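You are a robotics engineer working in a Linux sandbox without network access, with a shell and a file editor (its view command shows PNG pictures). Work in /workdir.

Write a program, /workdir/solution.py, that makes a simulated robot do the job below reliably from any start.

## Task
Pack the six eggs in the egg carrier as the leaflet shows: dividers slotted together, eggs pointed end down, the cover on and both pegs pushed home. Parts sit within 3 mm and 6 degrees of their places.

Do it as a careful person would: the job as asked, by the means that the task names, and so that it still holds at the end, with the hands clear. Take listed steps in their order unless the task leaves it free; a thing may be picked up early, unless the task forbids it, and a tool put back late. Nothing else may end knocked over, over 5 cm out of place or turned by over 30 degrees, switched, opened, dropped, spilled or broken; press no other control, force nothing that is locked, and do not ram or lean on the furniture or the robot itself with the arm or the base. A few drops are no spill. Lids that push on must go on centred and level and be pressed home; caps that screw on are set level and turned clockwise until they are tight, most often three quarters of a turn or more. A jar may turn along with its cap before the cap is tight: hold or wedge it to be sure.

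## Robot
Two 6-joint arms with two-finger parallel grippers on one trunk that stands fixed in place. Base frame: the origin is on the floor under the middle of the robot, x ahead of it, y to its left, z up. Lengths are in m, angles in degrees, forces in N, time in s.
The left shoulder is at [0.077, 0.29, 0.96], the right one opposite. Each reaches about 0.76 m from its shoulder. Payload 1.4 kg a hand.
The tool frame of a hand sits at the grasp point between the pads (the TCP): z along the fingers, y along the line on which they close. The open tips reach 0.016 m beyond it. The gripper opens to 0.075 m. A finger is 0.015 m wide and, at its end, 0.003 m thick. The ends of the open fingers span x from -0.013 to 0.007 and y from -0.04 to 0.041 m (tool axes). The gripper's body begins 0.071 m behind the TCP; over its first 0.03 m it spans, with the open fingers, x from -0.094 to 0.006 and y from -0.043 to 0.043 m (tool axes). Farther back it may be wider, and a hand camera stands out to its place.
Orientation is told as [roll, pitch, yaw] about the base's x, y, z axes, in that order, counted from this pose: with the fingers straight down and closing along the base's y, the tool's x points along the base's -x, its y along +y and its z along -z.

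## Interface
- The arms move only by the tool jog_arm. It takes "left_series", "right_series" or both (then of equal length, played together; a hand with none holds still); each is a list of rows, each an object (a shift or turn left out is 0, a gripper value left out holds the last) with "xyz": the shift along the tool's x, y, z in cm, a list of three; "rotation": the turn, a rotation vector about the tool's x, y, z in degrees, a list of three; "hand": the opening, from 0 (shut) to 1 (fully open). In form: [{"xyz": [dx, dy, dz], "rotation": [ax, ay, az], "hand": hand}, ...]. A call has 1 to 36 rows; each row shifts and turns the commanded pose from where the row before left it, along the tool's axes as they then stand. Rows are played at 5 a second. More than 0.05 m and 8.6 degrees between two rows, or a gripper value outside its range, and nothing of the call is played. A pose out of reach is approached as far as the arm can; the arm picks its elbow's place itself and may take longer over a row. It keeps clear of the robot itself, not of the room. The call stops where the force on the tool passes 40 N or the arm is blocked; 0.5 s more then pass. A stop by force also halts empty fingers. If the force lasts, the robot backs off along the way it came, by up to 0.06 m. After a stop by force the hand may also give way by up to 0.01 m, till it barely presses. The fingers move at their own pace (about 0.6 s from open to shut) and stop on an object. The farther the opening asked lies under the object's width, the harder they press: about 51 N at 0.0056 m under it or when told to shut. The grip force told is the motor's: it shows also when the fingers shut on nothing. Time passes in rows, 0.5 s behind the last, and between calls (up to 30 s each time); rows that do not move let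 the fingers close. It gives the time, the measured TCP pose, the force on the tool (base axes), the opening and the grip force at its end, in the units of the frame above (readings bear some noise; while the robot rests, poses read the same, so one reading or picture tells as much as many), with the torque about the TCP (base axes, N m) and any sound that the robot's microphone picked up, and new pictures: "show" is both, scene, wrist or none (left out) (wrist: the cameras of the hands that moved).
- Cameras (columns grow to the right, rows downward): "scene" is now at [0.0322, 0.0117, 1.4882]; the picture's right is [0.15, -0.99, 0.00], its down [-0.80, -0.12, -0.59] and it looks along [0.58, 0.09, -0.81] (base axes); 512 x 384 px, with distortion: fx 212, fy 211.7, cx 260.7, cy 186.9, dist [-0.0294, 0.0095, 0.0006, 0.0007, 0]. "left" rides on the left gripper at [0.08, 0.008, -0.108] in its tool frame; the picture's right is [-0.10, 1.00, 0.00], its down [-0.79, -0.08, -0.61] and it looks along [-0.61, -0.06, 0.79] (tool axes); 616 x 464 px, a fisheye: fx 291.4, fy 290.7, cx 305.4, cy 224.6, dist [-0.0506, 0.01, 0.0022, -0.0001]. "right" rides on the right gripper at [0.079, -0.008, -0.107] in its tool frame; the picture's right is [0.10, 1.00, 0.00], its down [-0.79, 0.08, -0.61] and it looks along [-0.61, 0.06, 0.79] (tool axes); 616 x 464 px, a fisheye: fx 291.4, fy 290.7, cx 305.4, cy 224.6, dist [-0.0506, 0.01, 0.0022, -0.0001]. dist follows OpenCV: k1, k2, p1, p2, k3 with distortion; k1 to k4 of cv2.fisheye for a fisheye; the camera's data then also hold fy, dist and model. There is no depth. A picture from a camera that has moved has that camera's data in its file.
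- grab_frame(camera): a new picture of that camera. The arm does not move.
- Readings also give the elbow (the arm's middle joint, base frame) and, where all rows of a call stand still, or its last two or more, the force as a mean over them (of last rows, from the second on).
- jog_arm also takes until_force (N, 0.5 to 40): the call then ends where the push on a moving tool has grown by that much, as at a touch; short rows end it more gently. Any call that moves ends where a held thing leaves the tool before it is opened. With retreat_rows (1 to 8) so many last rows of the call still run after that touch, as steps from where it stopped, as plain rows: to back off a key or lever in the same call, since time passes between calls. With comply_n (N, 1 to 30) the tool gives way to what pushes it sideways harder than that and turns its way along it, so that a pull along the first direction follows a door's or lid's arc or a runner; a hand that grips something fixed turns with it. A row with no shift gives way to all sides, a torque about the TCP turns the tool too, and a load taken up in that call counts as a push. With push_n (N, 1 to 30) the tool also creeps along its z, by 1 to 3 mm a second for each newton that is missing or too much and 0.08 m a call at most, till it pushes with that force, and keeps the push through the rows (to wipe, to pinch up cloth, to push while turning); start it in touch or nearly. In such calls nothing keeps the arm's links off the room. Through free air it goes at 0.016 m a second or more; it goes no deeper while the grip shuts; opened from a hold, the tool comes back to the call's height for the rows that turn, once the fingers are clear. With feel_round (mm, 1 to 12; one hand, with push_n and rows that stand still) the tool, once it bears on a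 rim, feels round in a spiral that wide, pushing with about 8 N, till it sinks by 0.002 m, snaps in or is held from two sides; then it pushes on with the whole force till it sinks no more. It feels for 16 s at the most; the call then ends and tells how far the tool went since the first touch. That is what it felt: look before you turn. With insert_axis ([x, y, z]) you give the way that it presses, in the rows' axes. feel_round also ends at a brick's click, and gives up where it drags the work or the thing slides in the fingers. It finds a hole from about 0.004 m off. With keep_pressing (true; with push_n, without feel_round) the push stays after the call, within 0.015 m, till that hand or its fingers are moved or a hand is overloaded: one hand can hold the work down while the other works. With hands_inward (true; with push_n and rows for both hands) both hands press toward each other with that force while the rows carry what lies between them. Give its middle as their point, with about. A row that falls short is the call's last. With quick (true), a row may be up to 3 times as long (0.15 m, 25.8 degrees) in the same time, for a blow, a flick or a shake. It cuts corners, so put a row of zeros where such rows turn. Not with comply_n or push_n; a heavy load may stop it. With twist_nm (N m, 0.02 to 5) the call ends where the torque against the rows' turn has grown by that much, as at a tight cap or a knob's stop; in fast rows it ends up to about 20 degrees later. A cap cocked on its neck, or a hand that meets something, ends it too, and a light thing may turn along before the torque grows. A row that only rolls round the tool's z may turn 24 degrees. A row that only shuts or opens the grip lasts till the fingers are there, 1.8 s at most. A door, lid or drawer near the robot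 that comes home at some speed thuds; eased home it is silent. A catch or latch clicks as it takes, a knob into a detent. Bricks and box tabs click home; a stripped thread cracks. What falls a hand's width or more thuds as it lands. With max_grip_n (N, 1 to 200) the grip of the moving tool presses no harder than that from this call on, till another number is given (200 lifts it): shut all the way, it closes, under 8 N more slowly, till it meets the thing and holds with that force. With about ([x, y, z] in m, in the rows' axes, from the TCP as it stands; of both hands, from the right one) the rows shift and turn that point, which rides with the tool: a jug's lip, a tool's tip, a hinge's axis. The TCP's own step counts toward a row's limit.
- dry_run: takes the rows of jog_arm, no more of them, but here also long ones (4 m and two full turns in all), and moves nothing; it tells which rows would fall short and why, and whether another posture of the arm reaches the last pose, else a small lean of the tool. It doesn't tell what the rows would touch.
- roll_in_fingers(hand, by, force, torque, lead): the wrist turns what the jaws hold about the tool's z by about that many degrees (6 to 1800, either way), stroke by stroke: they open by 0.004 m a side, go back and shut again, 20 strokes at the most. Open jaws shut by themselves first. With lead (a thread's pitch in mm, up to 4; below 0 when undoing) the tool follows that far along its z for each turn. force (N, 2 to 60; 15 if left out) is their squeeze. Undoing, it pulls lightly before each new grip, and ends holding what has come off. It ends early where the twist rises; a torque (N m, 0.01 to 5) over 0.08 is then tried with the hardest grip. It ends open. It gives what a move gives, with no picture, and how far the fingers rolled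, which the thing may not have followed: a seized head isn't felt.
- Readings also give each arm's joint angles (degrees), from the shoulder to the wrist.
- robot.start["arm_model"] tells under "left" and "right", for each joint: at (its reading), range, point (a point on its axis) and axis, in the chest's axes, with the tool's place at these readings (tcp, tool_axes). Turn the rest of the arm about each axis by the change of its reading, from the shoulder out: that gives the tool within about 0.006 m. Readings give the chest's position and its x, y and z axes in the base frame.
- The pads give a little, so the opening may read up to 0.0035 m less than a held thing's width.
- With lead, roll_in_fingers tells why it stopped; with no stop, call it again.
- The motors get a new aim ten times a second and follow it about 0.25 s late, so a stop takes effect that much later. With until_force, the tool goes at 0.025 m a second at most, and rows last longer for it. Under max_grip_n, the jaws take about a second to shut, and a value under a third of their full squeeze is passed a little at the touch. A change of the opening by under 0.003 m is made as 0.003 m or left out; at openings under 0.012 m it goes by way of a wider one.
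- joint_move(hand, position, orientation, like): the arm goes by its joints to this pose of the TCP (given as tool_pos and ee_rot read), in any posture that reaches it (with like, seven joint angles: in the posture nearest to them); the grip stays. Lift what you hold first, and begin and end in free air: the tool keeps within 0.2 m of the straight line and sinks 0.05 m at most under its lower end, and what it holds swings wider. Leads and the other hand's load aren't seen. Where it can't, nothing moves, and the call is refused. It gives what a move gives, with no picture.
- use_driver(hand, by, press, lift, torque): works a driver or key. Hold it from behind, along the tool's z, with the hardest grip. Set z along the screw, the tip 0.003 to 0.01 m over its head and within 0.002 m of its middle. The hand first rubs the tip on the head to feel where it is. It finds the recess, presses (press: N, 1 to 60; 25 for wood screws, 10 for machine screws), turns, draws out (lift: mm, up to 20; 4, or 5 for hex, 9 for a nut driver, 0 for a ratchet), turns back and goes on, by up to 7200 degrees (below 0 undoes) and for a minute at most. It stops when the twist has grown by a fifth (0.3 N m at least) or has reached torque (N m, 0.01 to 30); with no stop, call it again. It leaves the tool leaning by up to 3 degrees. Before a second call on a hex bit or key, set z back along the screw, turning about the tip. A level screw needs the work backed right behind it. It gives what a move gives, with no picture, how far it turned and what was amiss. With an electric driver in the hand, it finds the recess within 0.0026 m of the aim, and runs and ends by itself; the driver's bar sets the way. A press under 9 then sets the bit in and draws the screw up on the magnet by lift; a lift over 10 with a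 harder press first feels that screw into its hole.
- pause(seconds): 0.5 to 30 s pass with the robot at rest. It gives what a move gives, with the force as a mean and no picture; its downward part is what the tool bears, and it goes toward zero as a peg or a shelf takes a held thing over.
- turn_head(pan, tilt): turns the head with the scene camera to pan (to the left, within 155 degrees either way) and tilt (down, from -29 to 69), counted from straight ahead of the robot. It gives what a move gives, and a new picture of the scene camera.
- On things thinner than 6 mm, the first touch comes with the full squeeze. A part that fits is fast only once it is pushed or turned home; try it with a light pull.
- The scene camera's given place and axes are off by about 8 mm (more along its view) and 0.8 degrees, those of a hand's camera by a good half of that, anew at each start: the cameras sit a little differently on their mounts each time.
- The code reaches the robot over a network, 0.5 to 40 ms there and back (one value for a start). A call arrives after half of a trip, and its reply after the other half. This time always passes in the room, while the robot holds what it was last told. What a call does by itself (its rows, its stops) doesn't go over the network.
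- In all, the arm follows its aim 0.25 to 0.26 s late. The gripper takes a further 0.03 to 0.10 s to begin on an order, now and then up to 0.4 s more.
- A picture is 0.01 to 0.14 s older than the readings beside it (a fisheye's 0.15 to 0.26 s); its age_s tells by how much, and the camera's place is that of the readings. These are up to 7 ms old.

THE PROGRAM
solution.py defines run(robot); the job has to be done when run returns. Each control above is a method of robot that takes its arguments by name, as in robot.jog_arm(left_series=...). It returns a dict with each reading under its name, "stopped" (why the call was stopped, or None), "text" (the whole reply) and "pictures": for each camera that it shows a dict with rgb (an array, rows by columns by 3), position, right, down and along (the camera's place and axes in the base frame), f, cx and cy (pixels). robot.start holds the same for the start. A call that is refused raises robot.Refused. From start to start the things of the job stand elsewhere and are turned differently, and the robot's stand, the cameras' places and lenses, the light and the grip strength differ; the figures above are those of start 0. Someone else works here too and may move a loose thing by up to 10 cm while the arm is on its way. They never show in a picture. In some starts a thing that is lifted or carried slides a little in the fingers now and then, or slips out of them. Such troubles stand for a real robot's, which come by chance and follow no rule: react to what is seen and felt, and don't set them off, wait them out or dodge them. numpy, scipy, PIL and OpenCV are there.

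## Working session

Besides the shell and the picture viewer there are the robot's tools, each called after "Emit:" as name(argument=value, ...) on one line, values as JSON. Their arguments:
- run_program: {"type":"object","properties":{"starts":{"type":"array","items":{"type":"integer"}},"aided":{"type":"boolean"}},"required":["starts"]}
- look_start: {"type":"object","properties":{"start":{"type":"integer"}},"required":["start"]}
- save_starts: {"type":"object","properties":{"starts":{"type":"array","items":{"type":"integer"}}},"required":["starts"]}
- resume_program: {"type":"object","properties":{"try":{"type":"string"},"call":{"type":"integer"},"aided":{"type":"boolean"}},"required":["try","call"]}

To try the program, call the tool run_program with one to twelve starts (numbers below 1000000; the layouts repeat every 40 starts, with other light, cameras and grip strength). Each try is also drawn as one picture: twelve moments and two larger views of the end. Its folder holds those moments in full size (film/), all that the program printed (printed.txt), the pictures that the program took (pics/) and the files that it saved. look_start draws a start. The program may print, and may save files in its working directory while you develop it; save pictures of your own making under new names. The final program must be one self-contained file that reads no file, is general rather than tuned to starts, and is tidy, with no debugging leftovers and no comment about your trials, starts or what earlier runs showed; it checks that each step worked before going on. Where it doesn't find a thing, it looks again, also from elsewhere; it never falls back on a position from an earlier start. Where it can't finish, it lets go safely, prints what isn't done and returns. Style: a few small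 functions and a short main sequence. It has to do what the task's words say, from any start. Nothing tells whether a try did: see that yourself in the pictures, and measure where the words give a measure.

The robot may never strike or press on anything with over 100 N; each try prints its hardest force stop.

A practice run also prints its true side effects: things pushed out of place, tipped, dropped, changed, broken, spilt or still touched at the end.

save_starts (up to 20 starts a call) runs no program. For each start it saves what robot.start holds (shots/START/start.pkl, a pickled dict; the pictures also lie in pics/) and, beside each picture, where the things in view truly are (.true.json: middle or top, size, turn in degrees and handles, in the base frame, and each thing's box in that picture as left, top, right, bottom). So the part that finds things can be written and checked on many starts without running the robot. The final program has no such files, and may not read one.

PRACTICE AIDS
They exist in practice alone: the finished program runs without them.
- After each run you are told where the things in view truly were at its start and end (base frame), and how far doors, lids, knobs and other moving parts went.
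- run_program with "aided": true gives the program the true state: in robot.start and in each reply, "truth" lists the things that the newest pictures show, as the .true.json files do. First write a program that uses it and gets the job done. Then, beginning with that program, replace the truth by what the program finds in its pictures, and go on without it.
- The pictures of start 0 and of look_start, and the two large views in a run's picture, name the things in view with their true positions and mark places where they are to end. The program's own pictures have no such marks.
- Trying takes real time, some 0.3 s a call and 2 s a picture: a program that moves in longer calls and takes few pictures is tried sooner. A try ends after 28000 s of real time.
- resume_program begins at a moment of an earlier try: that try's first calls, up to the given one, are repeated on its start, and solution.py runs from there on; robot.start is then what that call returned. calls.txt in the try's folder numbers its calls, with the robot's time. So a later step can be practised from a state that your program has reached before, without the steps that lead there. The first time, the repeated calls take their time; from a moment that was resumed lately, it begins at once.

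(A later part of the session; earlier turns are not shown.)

View /workdir/pics/m.png

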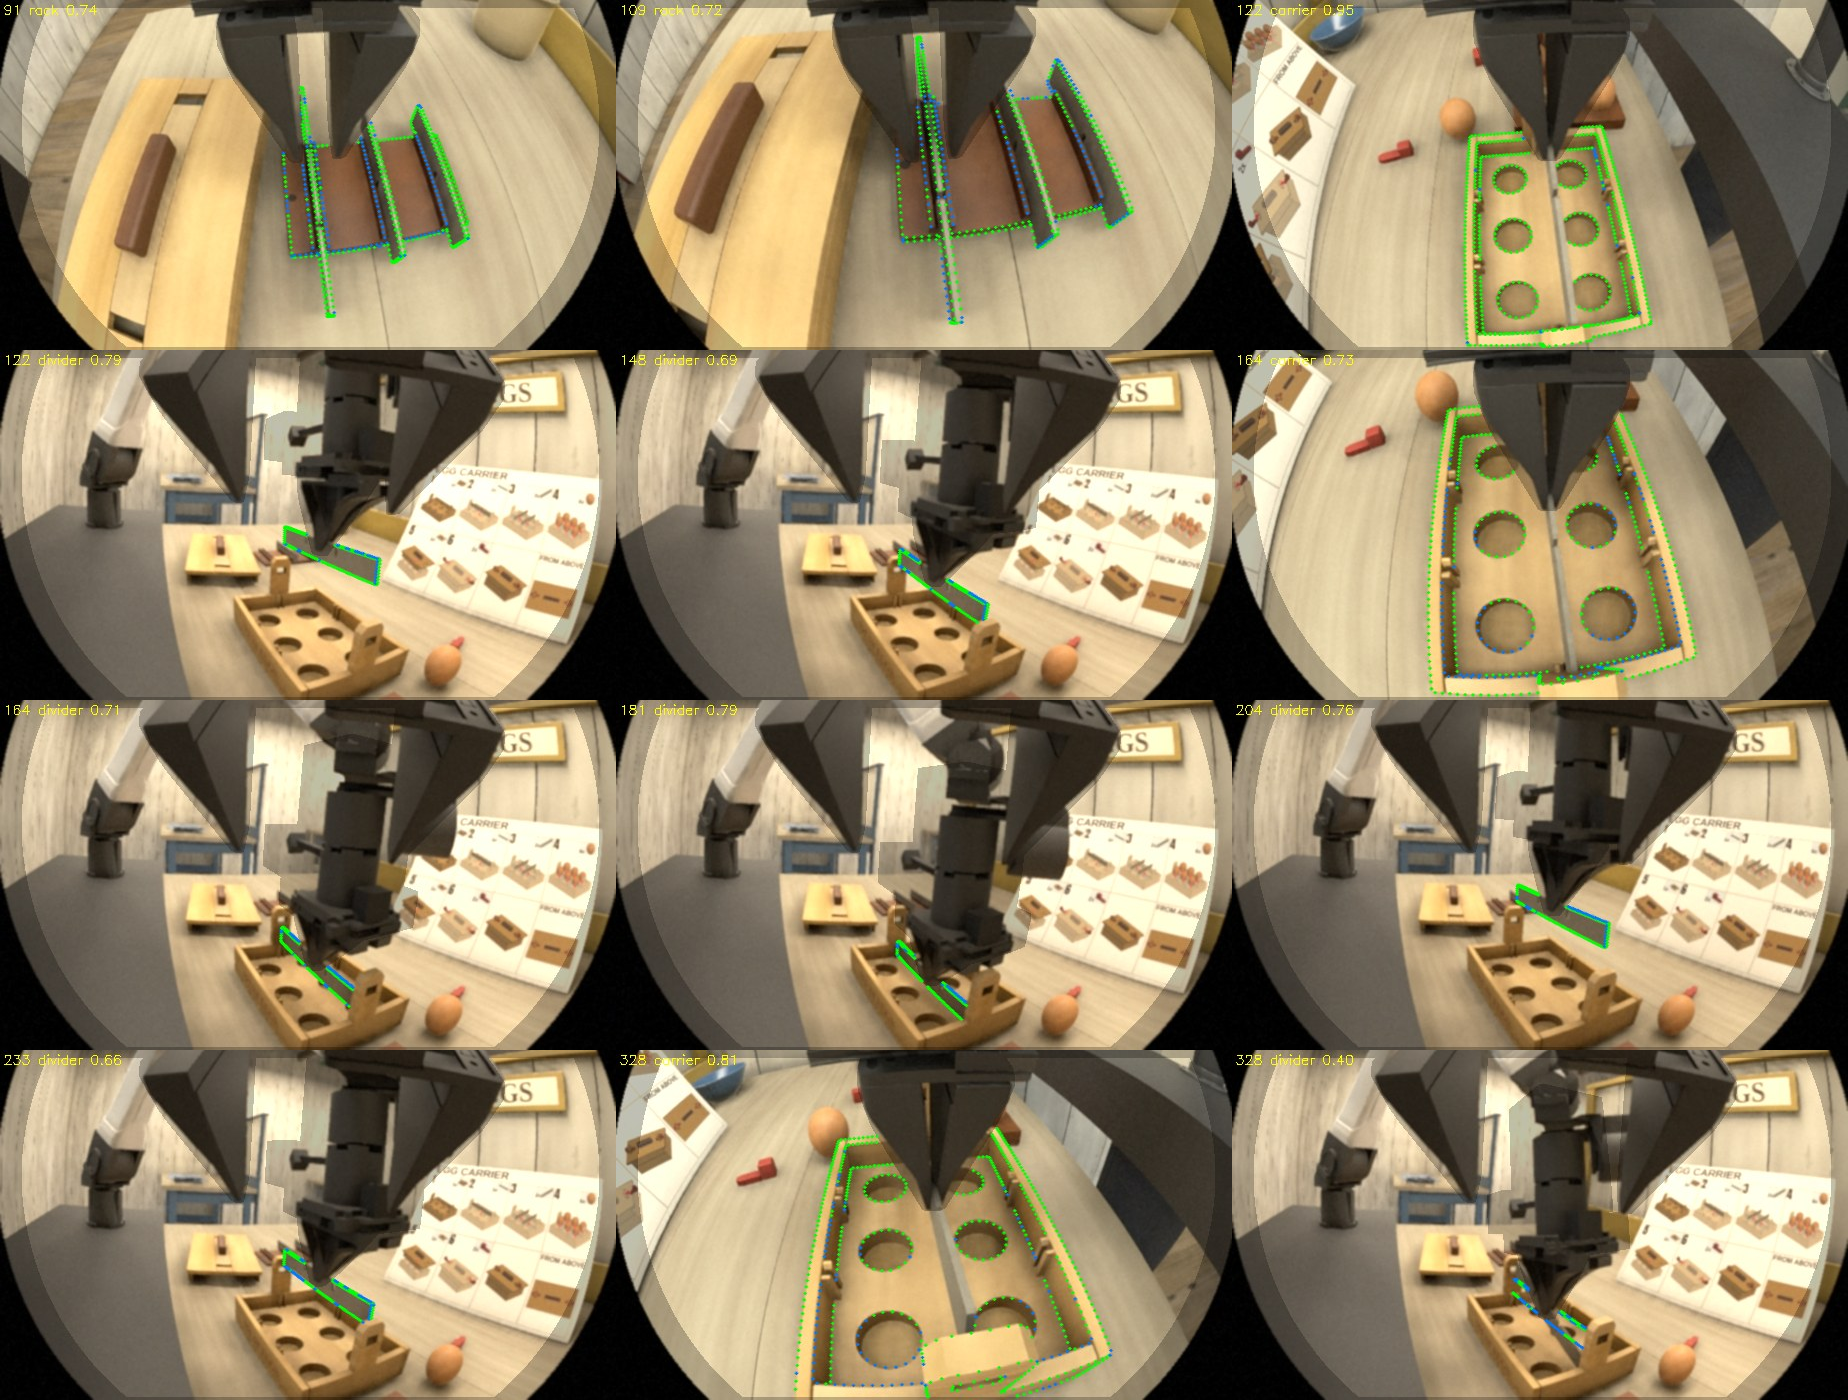

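```bash
cd /workdir; ls; wc -l src/*.py dev/*.py; cat src/10_geometry.py src/20_shapes.py
```

```text
dev
pics
runs
shots
solution.py
src
start0
tab.py
   117 src/10_geometry.py
   177 src/20_shapes.py
   309 src/30_vision.py
   109 src/40_arm.py
   121 src/50_cell.py
   135 src/60_survey.py
   113 src/70_handling.py
    97 src/80_steps.py
    20 dev/an1.py
    40 dev/an2.py
    20 dev/an3.py
    34 dev/an4.py
    18 dev/an5.py
    13 dev/an6.py
    33 dev/an7.py
    34 dev/an8.py
    38 dev/an9.py
    26 dev/col.py
    13 dev/col_hyst.py
    13 dev/col_survey.py
    13 dev/dbg.py
    39 dev/ex.py
    67 dev/harness.py
    11 dev/job.py
    35 dev/kin.py
    40 dev/lib.py
    64 dev/meas1.py
    62 dev/meas2.py
    69 dev/meas3.py
    23 dev/meas4.py
    55 dev/meas5.py
    31 dev/meas6.py
    18 dev/mont.py
    12 dev/plot.py
    33 dev/rec.py
    14 dev/rect.py
    12 dev/t1.py
    22 dev/t2.py
     9 dev/t3.py
    13 dev/t4.py
    30 dev/t5.py
    17 dev/t6.py
    13 dev/t7.py
     8 dev/truth.py
    56 dev/vis.py
  2246 total
"""Packs six eggs in the egg carrier: dividers, eggs, cover, pegs.

Lengths are in mm and angles in degrees. A pose is a 4 x 4 matrix in the base frame.
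"""
from itertools import product

import cv2
import numpy as np
from scipy.optimize import least_squares
from scipy.spatial.transform import Rotation

TABLE = 740.0


class Failed(Exception):
    """A step that could not be done."""


# ---------------------------------------------------------------- poses

def shift(x=0.0, y=0.0, z=0.0):
    """Pose(s) shifted by x, y, z."""
    offset = np.stack(np.broadcast_arrays(x, y, z), -1)
    pose = np.tile(np.eye(4), offset.shape[:-1] + (1, 1))
    pose[..., :3, 3] = offset
    return pose


def turn(axis, angle):
    """Pose(s) turned about the axis "x", "y" or "z"."""
    i, j = {"x": (1, 2), "y": (2, 0), "z": (0, 1)}[axis]
    angle = np.radians(angle)
    pose = np.tile(np.eye(4), angle.shape + (1, 1))
    pose[..., i, i] = pose[..., j, j] = np.cos(angle)
    pose[..., j, i], pose[..., i, j] = np.sin(angle), -np.sin(angle)
    return pose


def to_pose(step):
    """Pose of a shift and a rotation vector."""
    pose = shift(*step[:3])
    pose[:3, :3] = Rotation.from_rotvec(step[3:], degrees=True).as_matrix()
    return pose


def to_step(pose):
    """Shift and rotation vector of a pose."""
    return np.r_[pose[:3, 3], Rotation.from_matrix(pose[:3, :3]).as_rotvec(degrees=True)]


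def nudged(pose, step):
    """The pose shifted and turned in place by a step that is given in base axes."""
    result = to_pose(np.r_[0, 0, 0, step[3:]]) @ pose
    result[:3, 3] = pose[:3, 3] + step[:3]
    return result


def between(a, b):
    """The step(s) that nudge pose(s) a into pose(s) b."""
    turned = Rotation.from_matrix((b @ inv(a))[..., :3, :3]).as_rotvec(degrees=True)
    return np.concatenate([b[..., :3, 3] - a[..., :3, 3], turned], -1)


def apply(pose, points):
    """Points carried by pose(s)."""
    return points @ np.swapaxes(pose[..., :3, :3], -1, -2) + pose[..., None, :3, 3]


def heading(pose):
    return np.degrees(np.arctan2(pose[..., 1, 0], pose[..., 0, 0]))


def flat(x, y, yaw=0.0, height=0.0):
    """Pose(s) lying level on the table."""
    return shift(x, y, TABLE + height) @ turn("z", yaw)


inv, norm = np.linalg.inv, np.linalg.norm
DOWN = turn("y", 180.0)


# ---------------------------------------------------------------- kinematics

UPPER_ARM, FOREARM, WRIST, TOOL = 264.0, (245.0, 60.0), 74.0, shift(44.0, 0.0, 166.5)


def links(root, q):
    """Poses of the elbow, the wrist and the tool for joints q = (pan, shoulder, elbow, pitch, roll, spin)."""
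    pan, shoulder, elbow, pitch, roll, spin = np.moveaxis(q, -1, 0)
    a = shift(*root) @ turn("z", pan) @ shift(20.0) @ turn("y", shoulder) @ shift(z=UPPER_ARM)
    b = a @ turn("y", elbow - 90) @ shift(FOREARM[0], 0.0, FOREARM[1])
    c = b @ turn("y", pitch - 90) @ shift(z=-WRIST) @ turn("x", roll) @ turn("z", spin) @ DOWN @ TOOL
    return a, b, c


def forward(root, q):
    return links(root, q)[2]


def inverse(root, tool):
    """Joints for tool pose(s), and the reach that is left (below 0: too far, the arm stops short)."""
    wrist = tool @ inv(DOWN @ TOOL)
    x, y, z = np.moveaxis(wrist[..., :3, 3] - root, -1, 0)
    pan = np.degrees(np.arctan2(y, x))
    local = turn("z", -pan) @ wrist
    lean = np.arctan2(local[..., 0, 2], local[..., 2, 2])
    roll = np.arcsin(np.clip(-local[..., 1, 2], -1, 1))
    spin = np.arctan2(local[..., 1, 0], local[..., 1, 1])
    out, up = np.hypot(x, y) - 20 + WRIST * np.sin(lean), z + WRIST * np.cos(lean)
    fore, crank = np.hypot(*FOREARM), np.arctan2(*FOREARM[::-1])
    spare = UPPER_ARM + fore - np.hypot(out, up)
    span = np.minimum(np.hypot(out, up), UPPER_ARM + fore - 3)
    bend = np.arccos(np.clip((span ** 2 - UPPER_ARM ** 2 - fore ** 2) / (2 * UPPER_ARM * fore), -1, 1))
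    shoulder = np.arccos(np.clip(up / span, -1, 1)) - np.arctan2(fore * np.sin(bend), UPPER_ARM + fore * np.cos(bend))
    elbow = bend + crank
    angles = np.degrees([shoulder, elbow, lean + np.pi - shoulder - elbow, roll, spin])
    return np.stack([pan, *angles], -1), spare


# ---------------------------------------------------------------- shapes

# Mean and spread of (log red/green, log green/blue, log green), relative to the table top.
COLOURS = {
    "wood": ((0.14, 0.26, -0.3), (0.065, 0.11, 0.9)),
    "egg": ((0.29, 0.27, -0.4), (0.07, 0.10, 0.7)),
    "red": ((0.75, 0.0, -1.0), (0.25, 0.20, 1.0)),
    "brown": ((0.27, 0.04, -1.0), (0.12, 0.11, 0.6)),
    "dark": ((0.05, -0.04, -1.1), (0.30, 0.14, 0.55)),
}


def along(line, spacing):
    """Evenly spaced points on a polyline, and its direction at each."""
    points, directions = [], []
    for a, b in zip(np.array(line[:-1], float), np.array(line[1:], float)):
        count = max(1, round(norm(b - a) / spacing))
        points.append(a + (np.arange(count)[:, None] + 0.5) / count * (b - a))
        directions.append(np.tile((b - a) / norm(b - a), (count, 1)))
    return np.concatenate(points), np.concatenate(directions)


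def mirrored(items, signs=((1, 1), (1, -1), (-1, 1), (-1, -1))):
    """Polylines or boxes (pairs of corners) together with their mirror images in x and y."""
    return [np.array(item, float) * (sx, sy, 1) for item in items for sx, sy in signs]


def circle(x, y, z, radius):
    return [(x + radius * np.cos(a), y + radius * np.sin(a), z) for a in np.linspace(0, 2 * np.pi, 21)]


def block(x, y, bottom, top):
    """The edges of one quarter of a centred box."""
    return [[(0, y, z), (x, y, z), (x, 0, z)] for z in (bottom, top)] + [[(x, y, bottom), (x, y, top)]]


class Shape:
    """A part's edges, and boxes that fill it. The origin is the middle of its underside."""

    rounding = 0.0

    def __init__(self, colour, lines, boxes, spacing=4.0, symmetry=180):
        self.colour, self.lines, self.symmetry = colour, lines, symmetry
        self.points, self.directions = map(np.concatenate, zip(*(along(line, spacing) for line in lines)))
        self.boxes = np.unique(np.sort(np.array(boxes, float), axis=1), axis=0)
        self.middle = (self.points.min(0) + self.points.max(0)) / 2
        self.radius = norm(self.points[:, :2], axis=1).max()

    def edges(self, eye):
        return self.points, self.directions


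class EggShape:
    """An egg standing on its pointed end; its only edge is its outline."""

    colour, symmetry, rounding, radius, middle = "egg", 0, 21.5, 21.5, np.array([0.0, 0.0, 29.0])
    boxes = np.array([[(0.0, 0.0, 23.0), (0.0, 0.0, 34.5)]])

    def __init__(self):
        polar, around = np.arccos(np.linspace(-0.999, 0.999, 3000)), np.arange(3000) * np.pi * (3 - 5 ** 0.5)
        self.points = self.surface(polar, around)
        normals = np.cross(self.surface(polar, around + 1e-4) - self.points,
                           self.surface(polar + 1e-4, around) - self.points)
        self.normals = normals / norm(normals, axis=1, keepdims=True)

    @staticmethod
    def surface(polar, around):
        radius = 21.45 * np.sin(polar) ** 0.87 * (1 - 0.08 * np.cos(polar))
        return np.stack([radius * np.cos(around), radius * np.sin(around), 28 * (1 - np.cos(polar))], -1)

    def edges(self, eye):
        rays = (self.points - eye) / norm(self.points - eye, axis=1, keepdims=True)
        grazing = np.abs((rays * self.normals).sum(1)) < 0.03
        return self.points[grazing], np.cross(self.normals[grazing], rays[grazing])


def divider_shape(half):
    return Shape("dark", mirrored(block(half, 1.5, 0, 23.5)), [((-half, -1.5, 0), (half, 1.5, 23.5))], 3.0)


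def rack_shape(slots):
    """The rack with the dividers that still stand in the given slots."""
    lines, boxes = mirrored(block(45, 70, 0, 8)), [((-45, -70, 0), (45, 70, 8))]
    for index, (shape, place) in enumerate(RACK_SLOTS):
        y = place[1, 3]
        lines += [[(-45, y + side, 17), (45, y + side, 17)] for side in (-5.5, 5.5)]
        boxes += [((-45, y - 5.5, 0), (45, y + 5.5, 17))]
        if index in slots:
            lines += [apply(place, line) for line in shape.lines]
            boxes += list(apply(place, shape.boxes))
    return Shape("dark", lines, boxes, symmetry=360)


EGG_SEAT = 6.0
CUPS = [(x, y) for x in (-62, 0, 62) for y in (-31, 31)]
CARRIER = Shape(
    "wood",
    mirrored([[(0, 70, 44), (103, 70, 44), (103, 14, 44)], [(0, 70, 0), (103, 70, 0), (103, 0, 0)],
              [(103, 70, 0), (103, 70, 44)], [(0, 62, 44), (24, 62, 44)], [(38, 62, 44), (93, 62, 44), (93, 14, 44)],
              [(0, 62, 20), (24, 62, 20)], [(38, 62, 20), (93, 62, 20), (93, 8, 20)]]
             + [[(x, 14, 44), (x, 14, 96), (x, 9, 102), (x, 0, 102)] for x in (93, 103)]
             + [[(x, 0, 77.3), (x, 7, 77.3), (x, 7, 88.4), (x, 0, 88.4)] for x in (93, 103)])
    + [circle(x, y, 20, 17) for x, y in CUPS],
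    mirrored([((-103, -70, 0), (103, 70, 20)), ((-103, 62, 0), (103, 70, 44)), ((93, -70, 0), (103, 70, 44)),
              ((93, -14, 0), (103, 14, 77.3)), ((93, 7, 0), (103, 14, 96)), ((93, -9, 88.4), (103, 9, 102))]))
COVER = Shape(
    "wood",
    mirrored(block(126, 70, 27, 34) + block(45, 8, 34, 56)
             + [[(91.5, 0, 34), (91.5, 15.5, 34), (104.5, 15.5, 34), (104.5, 0, 34)],
                [(0, 70, 0), (103, 70, 0), (103, 70, 27)]]),
    mirrored([((-126, -70, 27), (126, 70, 34)), ((-45, -8, 34), (45, 8, 56)), ((-103, 62, 0), (103, 70, 27))]))
PEG = Shape(
    "red",
    mirrored([[(-24.6, 0, z), (-24.6, 6.6, z), (-7.4, 6.6, z), (-7.4, 0, z)] for z in (0.4, 19.6)]
             + [[(x, 6.6, 0), (x, 6.6, 20)] for x in (-24.6, -7.4)]
             + [[(-7, 6, z), (18, 6, z), (25, 3.5, z), (25, 0, z)] for z in (0, 7)], ((1, 1), (1, -1))),
    [((-24.6, -6.6, 0.4), (-7.4, 6.6, 19.6)), ((-7, -6, 0), (18, 6, 7)), ((18, -3.5, 0), (25, 3.5, 7))], 2.0, 360)
TRAY = Shape("brown", mirrored(block(110, 70, 0, 15)), [((-110, -70, 0), (110, 70, 15))])
EGG, LONG, SHORT = EggShape(), divider_shape(92), divider_shape(61)
RACK_SLOTS = [(LONG, shift(0, -50, 8)), (SHORT, shift(0, 0, 8)), (SHORT, shift(0, 50, 8))]

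# A finger's outer front edge and inner rear edge in the tool frame, with y counted from its pad.
FINGER_FRONT = [(6, 3.1, 14.5), (6, 5.4, 2), (6, 7.6, -11), (6, 14.7, -28), (6, 21.4, -44)]
FINGER_REAR = [(-7.1, 0.3, 14.5), (-15.4, 0.2, 5), (-24.6, 0.6, -5), (-33.6, 1.3, -15), (-42.7, 1.9, -25)]
FINGER = np.concatenate([along(line, 5)[0] for line in (
    FINGER_FRONT + [(6, 25, -65), (-50, 22, -68)], FINGER_REAR + [(-80, 3, -68)],
    [(6, 0, -65), (6, 0, 15.6)], [(8, 1.5, 15.6), (-8.5, 1.5, 15.6)])])


def finger(points, width, sign):
    return (np.asarray(points, float) + (0, width / 2, 0)) * (1, sign, 1)


class Thing:
    """A part. It stands on the table, or moves with its bearer: a hand or another part."""

    def __init__(self, name, shape, pose, bearer=None):
        self.name, self.shape, self.bearer, self.local, self.original = name, shape, bearer, pose, self

    @property
    def pose(self):
        return self.local if self.bearer is None else self.bearer.pose @ self.local

    @pose.setter
    def pose(self, pose):
        self.local = pose if self.bearer is None else inv(self.bearer.pose) @ pose

    def ride(self, bearer):
        pose, self.bearer = self.pose, bearer
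        self.pose = pose

    def copy(self, move=np.eye(4)):
        """A stand-in to try out another pose with."""
        twin = Thing(self.name, self.shape, move @ self.pose)
        twin.original = self.original
        return twin

    @property
    def middle(self):
        return apply(self.pose, self.shape.middle[None])[0]

    def distance(self, points):
        """How far each point is from the part."""
        local = apply(inv(self.pose), points)[..., None, :]
        outside = np.maximum(self.shape.boxes[:, 0] - local, local - self.shape.boxes[:, 1])
        return (norm(np.maximum(outside, 0), axis=-1) + np.minimum(outside.max(-1), 0)).min(-1) - self.shape.rounding

    def hides(self, points, eye):
        """Which points cannot be seen from the eye for this part."""
        local, eye = apply(inv(self.pose), points)[:, None], apply(inv(self.pose), eye[None])
        grow = 0.95 * self.shape.rounding - 0.2
        near = (self.shape.boxes[:, 0] - grow - local) / (eye - local + 1e-9)
        far = (self.shape.boxes[:, 1] + grow - local) / (eye - local + 1e-9)
        enter, leave = np.minimum(near, far).max(2), np.maximum(near, far).min(2)
        return ((enter < leave) & (leave > 0) & (enter < 1)).any(1)
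```

```bash
cd /workdir; cat src/30_vision.py src/40_arm.py
```

```text
# ---------------------------------------------------------------- vision

class View:
    """A picture of a hand's camera, with the arm's readings at that moment."""

    def __init__(self, arm, picture, other=None):
        self.arm, self.joints, self.width = arm, arm.joints, arm.width
        self.rgb = cv2.GaussianBlur(picture["rgb"].astype(np.float32), (0, 0), 0.7)
        self.focal, self.centre = np.array([picture["f"], picture["fy"]]), np.array([picture["cx"], picture["cy"]])
        self.lens, self.other = picture["dist"], other and (other, other.joints, other.width)
        self.refresh()

    def refresh(self):
        """Takes up the arm's present calibration, and masks the grippers out."""
        self.pose, self.maps = self.arm.tool_at(self.joints) @ self.arm.mount, {}
        free = np.zeros(self.rgb.shape[:2], np.uint8)
        cv2.circle(free, tuple(self.centre.astype(int).tolist()), 292, 1, -1)
        free[345:] = 0
        for arm, joints, width in filter(None, [(self.arm, self.joints, self.width), self.other]):
            parts = [finger(FINGER, width, sign) for sign in (1, -1)] + ([] if arm is self.arm else HOUSINGS)
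            for part in parts:
                points = apply(arm.tool_at(joints), part)
                if apply(inv(self.pose), points)[:, 2].min() > 5:
                    cv2.fillConvexPoly(free, cv2.convexHull(self.project(points).round().astype(np.int32)), 0)
        self.free = cv2.erode(free, np.ones((7, 7), np.uint8), borderValue=0)

    @property
    def eye(self):
        return self.pose[:3, 3]

    def project(self, points):
        local = (points - self.eye) @ self.pose[:3, :3]
        off = np.hypot(local[..., 0], local[..., 1]) + 1e-9
        angle = np.minimum(np.arctan2(off, local[..., 2]), 1.6)
        bent = angle * np.polyval([*self.lens[::-1], 1.0], angle ** 2)
        return self.centre + self.focal * local[..., :2] * (bent / off)[..., None]

    @staticmethod
    def at(image, pixels):
        """Nearest pixel values; the image may be a stack whose layer is the third coordinate."""
        u = np.clip(pixels[..., 0] + 0.5, 0, image.shape[-1] - 1).astype(int)
        v = np.clip(pixels[..., 1] + 0.5, 0, image.shape[-2] - 1).astype(int)
        return image[v, u] if image.ndim == 2 else image[pixels[..., 2].astype(int), v, u]

    def colour(self, name):
        """How well each pixel matches a colour, from 0 to 1."""
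        if name not in self.maps:
            mean, spread = COLOURS[name]
            off = (tint(cv2.blur(self.rgb, (2, 2))) - tint(self.arm.white) - mean) / spread
            self.maps[name] = np.exp(-0.5 * (off ** 2).sum(2) ** 2 / 4).astype(np.float32) * self.free
        return self.maps[name]

    def nearness(self):
        """For each of twelve directions, how near each pixel is to an edge that runs that way."""
        if "edges" not in self.maps:
            gx, gy = (cv2.Sobel(self.rgb / self.arm.white, cv2.CV_32F, i, 1 - i) / 8 for i in (1, 0))
            xx, xy, yy = (gx * gx).sum(2), (gx * gy).sum(2), (gy * gy).sum(2)
            angle, size = np.arctan2(2 * xy, xx - yy) / 2, np.sqrt((xx + yy + np.hypot(xx - yy, 2 * xy)) / 2)
            parts = [(2000 * size * f(angle)).astype(np.int16) for f in (np.cos, np.sin)]
            edges = (cv2.Canny(*parts, 45, 80, L2gradient=True) > 0) & (self.free > 0)
            layers = [~(edges & (np.abs(np.sin(angle - k * np.pi / 12)) < 0.3)) for k in range(12)]
            distance = np.array([cv2.distanceTransform(m.astype(np.uint8), cv2.DIST_L2, 3) for m in layers])
            self.maps["edges"] = 1 / (1 + np.minimum(distance, 50) ** 2 / 5)
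        return self.maps["edges"]

    def normals(self, points, directions):
        run = self.project(points + 0.1 * directions) - self.project(points)
        return run[:, ::-1] * (-1, 1) / (norm(run, axis=1, keepdims=True) + 1e-9)

    def find_edges(self, pixels, normals, window, dark_to_light=False):
        """The distance along each normal to the likeliest edge within the window; nan where there is none."""
        steps = np.arange(-window - 1, window + 1.01, 0.5)
        grid = pixels[:, None] + steps[:, None] * normals[:, None]
        sideways = (normals[:, ::-1] * (-1, 1))[:, None]
        profile = sum(cv2.remap(self.rgb, (grid + k * sideways).astype(np.float32), None, cv2.INTER_LINEAR)
                      for k in (-1.2, 0, 1.2)) / (3 * self.arm.white)
        rise = profile[:, 2:] - profile[:, :-2]
        slope = rise.mean(2) if dark_to_light else norm(rise, axis=2)
        strength = slope / (profile[:, 2:] + profile[:, :-2]).mean(2) if dark_to_light else np.minimum(slope, 0.2)
        peak = (slope[:, 1:-1] >= slope[:, 2:]) & (slope[:, 1:-1] > slope[:, :-2])
        merit = peak * strength[:, 1:-1] * np.exp(-(steps[2:-2] / window) ** 2 * (0.5 if dark_to_light else 1))
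        rows, best = np.arange(len(pixels)), merit.argmax(1) + 1
        before, top, after = slope[rows, best - 1], slope[rows, best], slope[rows, best + 1]
        offset = steps[best + 1] + 0.25 * (before - after) / np.minimum(before - 2 * top + after, -1e-6)
        return np.where((merit.max(1) > 0) & (strength[rows, best] > 0.035), offset, np.nan)

    def share(self, thing):
        """How much of a thing lies in the picture and is not behind a gripper."""
        return self.at(self.free, self.project(apply(thing.pose, thing.shape.points))).mean()

    def outline(self, thing, others=(), masked=True):
        """The points on a thing's edges that this view can see, and the edges' directions."""
        points, directions = thing.shape.edges(apply(inv(thing.pose), self.eye[None])[0])
        points, directions = apply(thing.pose, points), directions @ thing.pose[:3, :3].T
        seen = self.at(self.free, self.project(points)) > 0 if masked else np.ones(len(points), bool)
        for body in ([] if thing.shape is EGG else [thing]) + [o for o in others if o is not thing.original]:
            seen[seen] = ~body.hides(points[seen], self.eye)
        return points[seen], directions[seen]

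    def match(self, thing, moves, others=()):
        """A quick score for a thing's edges and colour after each of many small moves."""
        points, directions = self.outline(thing, others, masked=False)
        if len(points) < 8:
            return np.zeros(len(moves))
        some = np.linspace(0, len(points) - 1, min(len(points), 130)).astype(int)
        points, normals = points[some], self.normals(points[some], directions[some])
        layer = np.round(np.arctan2(normals[:, 1], normals[:, 0]) * 12 / np.pi) % 12
        pixels = self.project(apply(moves, points))
        free = self.at(self.free, pixels)
        near = self.at(self.nearness(), np.dstack([pixels, np.broadcast_to(layer, free.shape)])) * free
        inside = self.project(apply(moves, 0.7 * points[::4] + 0.3 * thing.middle))
        colour = self.at(self.colour(thing.shape.colour), inside)
        return (near.sum(1) + 2 * colour.sum(1)) / (free.sum(1) + 0.25 * len(points))

    def agreement(self, thing, others=()):
        """How much of a thing's outline and colour this view shows where it should be, from 0 to 1."""
        points, directions = self.outline(thing, others)
        if len(points) < 15:
            return 0.0
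        hits = np.abs(self.find_edges(self.project(points), self.normals(points, directions), 2)) < 1.1
        inside = self.project(0.7 * points + 0.3 * thing.middle)
        colour = self.at(self.colour(thing.shape.colour), inside).sum() / (self.at(self.free, inside).sum() + 3)
        return hits.sum() / (len(points) + 5) * min(1.0, 0.3 + 1.4 * colour)


def tint(rgb):
    red, green, blue = np.moveaxis(np.log(rgb + 8), -1, 0)
    return np.stack([red - green, green - blue, green], -1)


def fit(views, freedom, others=()):
    """Moves things and views till the things' edges match the pictures.

    freedom maps each of them that may move to a frame, and to how far it may shift and turn in that frame.
    """
    bodies = list(freedom)
    starts = [body.pose for body in bodies]
    stiffness = np.concatenate([freedom[body][1] for body in bodies]) ** -2.0
    moves = np.zeros(6 * len(bodies))
    for window in (5, 4, 3, 3, 2, 2):
        slopes, offsets = [np.zeros((0, len(moves)))], [np.zeros(0)]
        for view, thing in product(views, [body for body in bodies if isinstance(body, Thing)]):
            points, directions = view.outline(thing, others)
            if len(points) == 0:
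                continue
            pixels, normals = view.project(points), view.normals(points, directions)
            offset = view.find_edges(pixels, normals, window)
            pull = np.stack([((view.project(points + 0.1 * e) - pixels) * normals).sum(1) * 10 for e in np.eye(3)], 1)
            slope = np.zeros((len(points), len(bodies), 6))
            for body, sign in ((thing, 1), (view, -1)):
                if body in freedom:
                    frame = freedom[body][0]
                    lever, force = apply(inv(frame), points), sign * pull @ frame[:3, :3]
                    slope[:, bodies.index(body)] = np.c_[force, np.radians(np.cross(lever, force))]
            slopes.append(slope.reshape(len(points), -1)[np.isfinite(offset)])
            offsets.append(offset[np.isfinite(offset)])
        slope, offset, step = np.concatenate(slopes), np.concatenate(offsets), np.zeros(len(moves))
        for scale in (window, window / 2, window / 4, window / 4):
            weighted = slope.T * 0.7 / (1 + ((offset - slope @ step) / scale) ** 2)
            step = np.linalg.solve(weighted @ slope + np.diag(stiffness), weighted @ offset - stiffness * moves)
        moves += step
        for body, start, move in zip(bodies, starts, moves.reshape(-1, 6)):
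            frame = freedom[body][0]
            body.pose = frame @ to_pose(move) @ inv(frame) @ start


def search(view, thing, frame, reach, angle, others=()):
    """The likeliest poses of a thing that is shifted by up to reach and turned by up to angle in the frame's plane."""
    step = max(2.2 * norm(thing.middle - view.eye) / view.focal[0], reach / 16)
    grid = np.mgrid[-reach:reach + step / 2:step, -reach:reach + step / 2:step].reshape(2, -1).T
    moves = shift(*(grid[norm(grid, axis=1) <= reach + step] @ frame[:3, :2].T).T)
    count = int(np.radians(angle) * thing.shape.radius / step / 1.3 + 0.5)
    found = []
    for turned in np.linspace(-angle, angle, 2 * count + 1) if count else [0.0]:
        trial = thing.copy(frame @ turn("z", turned) @ inv(frame))
        score = view.match(trial, moves, others)
        found.append((score.max(), moves[score.argmax()] @ trial.pose))
    scores = np.array([0] + [score for score, _ in found] + [0])
    peaks = [found[i] for i in np.flatnonzero((scores[1:-1] >= scores[:-2]) & (scores[1:-1] > scores[2:]))]
    return [pose for _, pose in sorted(peaks, key=lambda peak: -peak[0])[:3]]


def shake(view, thing, slack, others=()):
    """Improves a rough pose by trying many small changes of its distance, place and tilt."""
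    random = np.random.default_rng(0)
    for scale in (1, 1, 0.7, 0.5, 0.3):
        ray = (thing.middle - view.eye) / norm(thing.middle - view.eye)
        draws = random.normal(size=(1500, 7)) * scale * (np.arange(1500) > 0)[:, None]
        moves = shift(*(thing.middle + 3 * draws[:, :3] + 1.5 * slack[0] * draws[:, 6:] * ray).T)
        moves[:, :3, :3] = Rotation.from_rotvec(0.8 * slack[1] * draws[:, 3:6], degrees=True).as_matrix()
        moves = moves @ shift(*-thing.middle)
        thing.pose = moves[view.match(thing, moves, others).argmax()] @ thing.pose


def locate(view, thing, reach, angle, others=(), slack=(1.5, 0.4), frame=None):
    """Sets a thing's pose to where the view shows it, and returns how well that agrees.

    It is sought in the frame's plane (its own, if none is given), which it may leave by the slack (mm, degrees).
    """
    start = thing.pose
    best = (0.0, start)
    angle = min(angle, thing.shape.symmetry / 2) if frame is None else angle
    spread = np.array([4, 4, slack[0], slack[1], slack[1], 4 if angle else slack[1]])
    for pose in search(view, thing, start if frame is None else frame, reach, angle, others):
        thing.pose = pose
        if slack[1] > 1.5:
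            shake(view, thing, slack, others)
        fit([view], {thing: (thing.pose if frame is None else frame, spread)}, others)
        best = max(best, (view.agreement(thing, others), thing.pose), key=lambda option: option[0])
        if best[0] > 0.9:
            break
    thing.pose = best[1]
    return best[0]


def spots(views, shape, size):
    """Places on the table that stand out by a shape's colour over about that size, the best first."""
    x, y = np.mgrid[100:860:3.0, -680:760:3.0]
    places = np.stack([x, y, np.full_like(x, TABLE + shape.middle[2])], -1)
    total, weight = 0, 0.05
    for view in views:
        pixels, nearness = view.project(places), (300 / norm(places - view.eye, axis=-1)) ** 2
        total = total + view.at(view.colour(shape.colour), pixels) * nearness
        weight = weight + view.at(view.free, pixels) * nearness
    score, around = (cv2.GaussianBlur(total / weight, (0, 0), size / k) for k in (12, 4))
    score = (score - around) * ((x > 180) & (x < 800 - shape.radius) & (np.abs(y - 40) < 640))
    peaks = (score == cv2.dilate(score, np.ones((int(size / 4) * 2 + 1,) * 2))) & (score > 0.07)
    return places[peaks][np.argsort(-score[peaks])][:, :2]


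# ---------------------------------------------------------------- calibration

NEAR_BODY = np.array([0.0, 11.0, 94.0, 74.0, 0.0, 0.0])
OFFSET_SPREAD = np.array([0.7, 0.7, 1.2, 2.5, 2.0, 2.5] * 2 + [2.5] * 6)


def measure_table_colour(views):
    """The colour of the table top: the commonest among the lighter half of what lies on it."""
    x, y = np.mgrid[300:560:5.0, -400:500:5.0]
    samples = []
    for view in views:
        pixels = view.project(np.stack([x, y, np.full_like(x, TABLE)], -1))
        u, v = pixels[view.at(view.free, pixels) > 0].round().astype(int).T
        samples.append(view.rgb[v, u])
    samples = np.concatenate(samples)
    samples = samples[samples[:, 2] > np.percentile(samples[:, 2], 45)]
    return np.median(samples, 0).astype(np.float32)


def fit_mount(arm, views):
    """Finds how the camera sits on the hand from the fingers' outlines."""
    nominal, spread, move = arm.mount, np.array([4.4, 2.5, 4.7, 0.4, 0.4, 0.4]), np.zeros(6)

    def project(view, move, points):
        view.pose = shift(*move[:3]) @ nominal @ to_pose(np.r_[0, 0, 0, move[3:]])
        return view.project(points)

    for window in (24, 20, 14, 10, 7, 5, 4, 3, 2, 2):
        matches = []
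        for view, sign in product(views, (1, -1)):
            tip = [(6.2, 0.8, 15.6), (6.2, 2.2, 15.6)]
            lines = [(FINGER_FRONT, (0, sign, 0)), (tip, (0, 0, 1)), (FINGER_REAR, (0, -sign, 0))]
            for line, outward in lines[:3 if view.width > 35 else 2]:
                points, directions = along(finger(line, view.width, sign), 0.4 if line is tip else 2)
                pixels, normals = project(view, move, points), view.normals(points, directions)
                normals *= np.sign(((view.project(points + 0.1 * np.array(outward)) - pixels) * normals).sum(1))[:, None]
                offset = view.find_edges(pixels, normals, window, dark_to_light=True)
                good = np.isfinite(offset)
                matches.append((view, points[good], (pixels + offset[:, None] * normals)[good], normals[good]))

        def misfit(move):
            errors = np.concatenate([((project(v, move, p) - seen) * n).sum(1) for v, p, seen, n in matches])
            return np.r_[np.sign(errors) * np.sqrt(np.log1p((4 * errors / window) ** 2)) / 2, move / spread]

        move = least_squares(misfit, move, max_nfev=8).x
    arm.mount = shift(*move[:3]) @ nominal @ to_pose(np.r_[0, 0, 0, move[3:]])


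def fit_offsets(arms, things, sightings):
    """Finds the arms' offsets and roots and the things' poses from (view, thing, its pose as that camera saw it).

    Returns each sighting's misfit.
    """
    hand, part = np.array([(arms.index(view.arm), things.index(thing)) for view, thing, _ in sightings]).T
    joints, nominal = np.array([view.joints for view, _, _ in sightings]), np.array([arm.nominal for arm in arms])
    seen = np.array([view.arm.mount @ pose for view, _, pose in sightings])
    spread = np.repeat([1.3, 0.3], 3) * norm([pose[:3, 3] for _, _, pose in sightings], axis=1)[:, None] / 300

    def unpack(x):
        """A root is shifted so that the tool is read about right when it is near the body."""
        offsets = x[:12].reshape(2, 6)
        moved = between(forward(np.zeros(3), NEAR_BODY), forward(np.zeros(3), NEAR_BODY + offsets))[:, :3]
        return offsets, nominal - moved + x[12:18].reshape(2, 3), flat(*x[18:].reshape(-1, 3).T)

    def misfits(x):
        offsets, roots, poses = unpack(x)
        return between(poses[part], forward(roots[hand].T, joints + offsets[hand]) @ seen) / spread

    x = np.concatenate([np.zeros(18)] + [(*thing.pose[:2, 3], heading(thing.pose)) for thing in things])
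    for loss in ("linear", "soft_l1"):
        x = least_squares(lambda x: np.r_[misfits(x).ravel(), x[:18] / OFFSET_SPREAD], x, loss=loss, f_scale=2).x
    offsets, roots, poses = unpack(x)
    for i, arm in enumerate(arms):
        arm.offsets, arm.root = offsets[i], roots[i]
    for thing, pose in zip(things, poses):
        thing.pose = pose
    return norm(misfits(x), axis=1)


# ---------------------------------------------------------------- arms

def corners(low, high, counts):
    return np.array(list(product(*(np.linspace(a, b, n) for a, b, n in zip(low, high, counts)))))


# The gripper's body, the wrist behind it and the camera, in the tool frame.
HOUSINGS = [corners((-94, -43, -101), (6, 43, -71), (5, 5, 2)), corners((-80, -36, -230), (-8, 36, -110), (2, 2, 4)),
            corners((45, -26, -140), (104, 26, -92), (3, 3, 3))]
LIMITS = np.array([(-140, -85, 18, -86, -80, -114), (140, 115, 172, 86, 80, 114)], float)


class Arm:
    """One arm. Its motors' readings plus the offsets, counted from its root, give the tool's true pose."""

    def __init__(self, robot, side):
        self.robot, self.side, g = robot, side, 1 if side == "left" else -1
        self.root = self.nominal = np.array([60.0, 300.0 * g, 960.0])
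        self.offsets, self.lead, self.white, self.held = np.zeros(6), np.zeros(6), None, None
        self.mount = shift(80, 7.9 * g, -107.4)
        self.mount[:3, :3] = Rotation.from_matrix(
            [[-0.0976 * g, -0.7871, -0.6091], [0.9952, -0.0772 * g, -0.0598 * g], [0, -0.612, 0.7908]]).as_matrix()
        self.read(robot.start)
        self.command = forward(self.nominal, self.joints)

    def read(self, reply):
        pose = shift(*np.array(reply[self.side + "_tool_pos"]) * 1000)
        pose[:3, :3] = Rotation.from_euler("xyz", reply[self.side + "_ee_rot"], degrees=True).as_matrix()
        self.joints = inverse(self.nominal, pose @ DOWN)[0]
        self.width = reply[self.side + "_width"] * 1000

    def tool_at(self, joints):
        return forward(self.root, joints + self.offsets)

    @property
    def pose(self):
        return self.tool_at(self.joints)

    def jog(self, rows, **options):
        for first in range(0, len(rows), 36):
            reply = self.robot.jog_arm(**{self.side + "_series": rows[first:first + 36]}, **options)
            self.read(reply)
            if reply["stopped"]:
                self.command, self.lead = forward(self.nominal, self.joints), np.zeros(6)
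                raise Failed(f"the {self.side} arm was stopped: {reply['stopped']}")

    def play(self, tools, opening=None):
        """Takes the tool through the poses, one to a row; the opening is in mm."""
        rows = []
        for joints in inverse(self.root, np.array(tools))[0]:
            aim = nudged(forward(self.nominal, np.clip(joints - self.offsets, *LIMITS)), self.lead)
            way = between(self.command, aim)
            count = int(max(norm(way[:3]) / 45, norm(way[3:]) / 8)) + 1
            for _ in range(count):
                step = to_step(inv(self.command) @ nudged(self.command, way / count))
                self.command = nudged(self.command, way / count)
                rows.append({"xyz": (step[:3] / 10).tolist(), "rotation": step[3:].tolist()})
        if opening is not None:
            rows[0]["hand"] = opening / 75
        self.jog(rows)

    def slide(self, goal, step=5.0, within=0.8, tries=6, most=12.0):
        """Moves the tool straight to the goal, leading the soft joints by their error. Returns what is left of the way."""
        start, limit = self.pose, np.repeat([most, most / 6], 3)
        way = between(start, goal)
        count = int(max(norm(way[:3]), 2 * norm(way[3:])) / step) + 1
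        for i in range(1, count + tries + 1):
            aim = nudged(start, way * min(i / count, 1))
            self.play([aim])
            error = between(self.pose, aim)
            if i >= count and norm(error * (1, 1, 0.7, 1, 1, 0.7)) < within:
                break
            self.lead = np.clip(self.lead + 0.65 * error, -limit, limit)
        return norm(error[:3])

    def relax(self):
        """Stops pressing on whatever the tool touches."""
        self.lead = np.zeros(6)
        self.play([self.pose])

    def open(self, opening, bearer=None):
        """Opens the fingers; what they held stays with the bearer."""
        if self.held:
            self.held.ride(bearer)
        self.held = None
        self.jog([{"hand": opening / 75}, {}])

    def shut(self, force):
        self.jog([{"hand": 0.0}, {}, {}, {}], max_grip_n=force)

    def hold(self, thing):
        self.held = thing
        thing.ride(self)

    def strain(self, tools):
        """What it costs to take up each tool pose; 1000 or more if it is out of reach."""
        joints, spare = inverse(self.root, tools)
        room = np.minimum(joints - self.offsets - LIMITS[0], LIMITS[1] - joints + self.offsets).min(-1)
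        return 30 / np.maximum(spare - 3, 0.01) + 12 / np.maximum(room, 0.01)

    def spheres(self, tools):
        """Centres and radii of spheres that enclose the hand and the forearm."""
        elbow, wrist, _ = (link[..., None, :3, 3] for link in links(self.root, inverse(self.root, tools)[0]))
        forearm = elbow + (wrist - elbow) * np.array([0, 0.35, 0.7, 1])[:, None]
        hand = apply(tools, np.array([(-4, 0, 0), (-15, 25, -50), (-15, -25, -50), (-55, 0, -80), (-44, 0, -165),
                                      (75, 0, -115), (15, 0, -110)], float))
        return np.concatenate([hand, forearm], -2), np.array([32, 40, 40, 58, 55, 36, 35, 55, 50, 50, 55])
```

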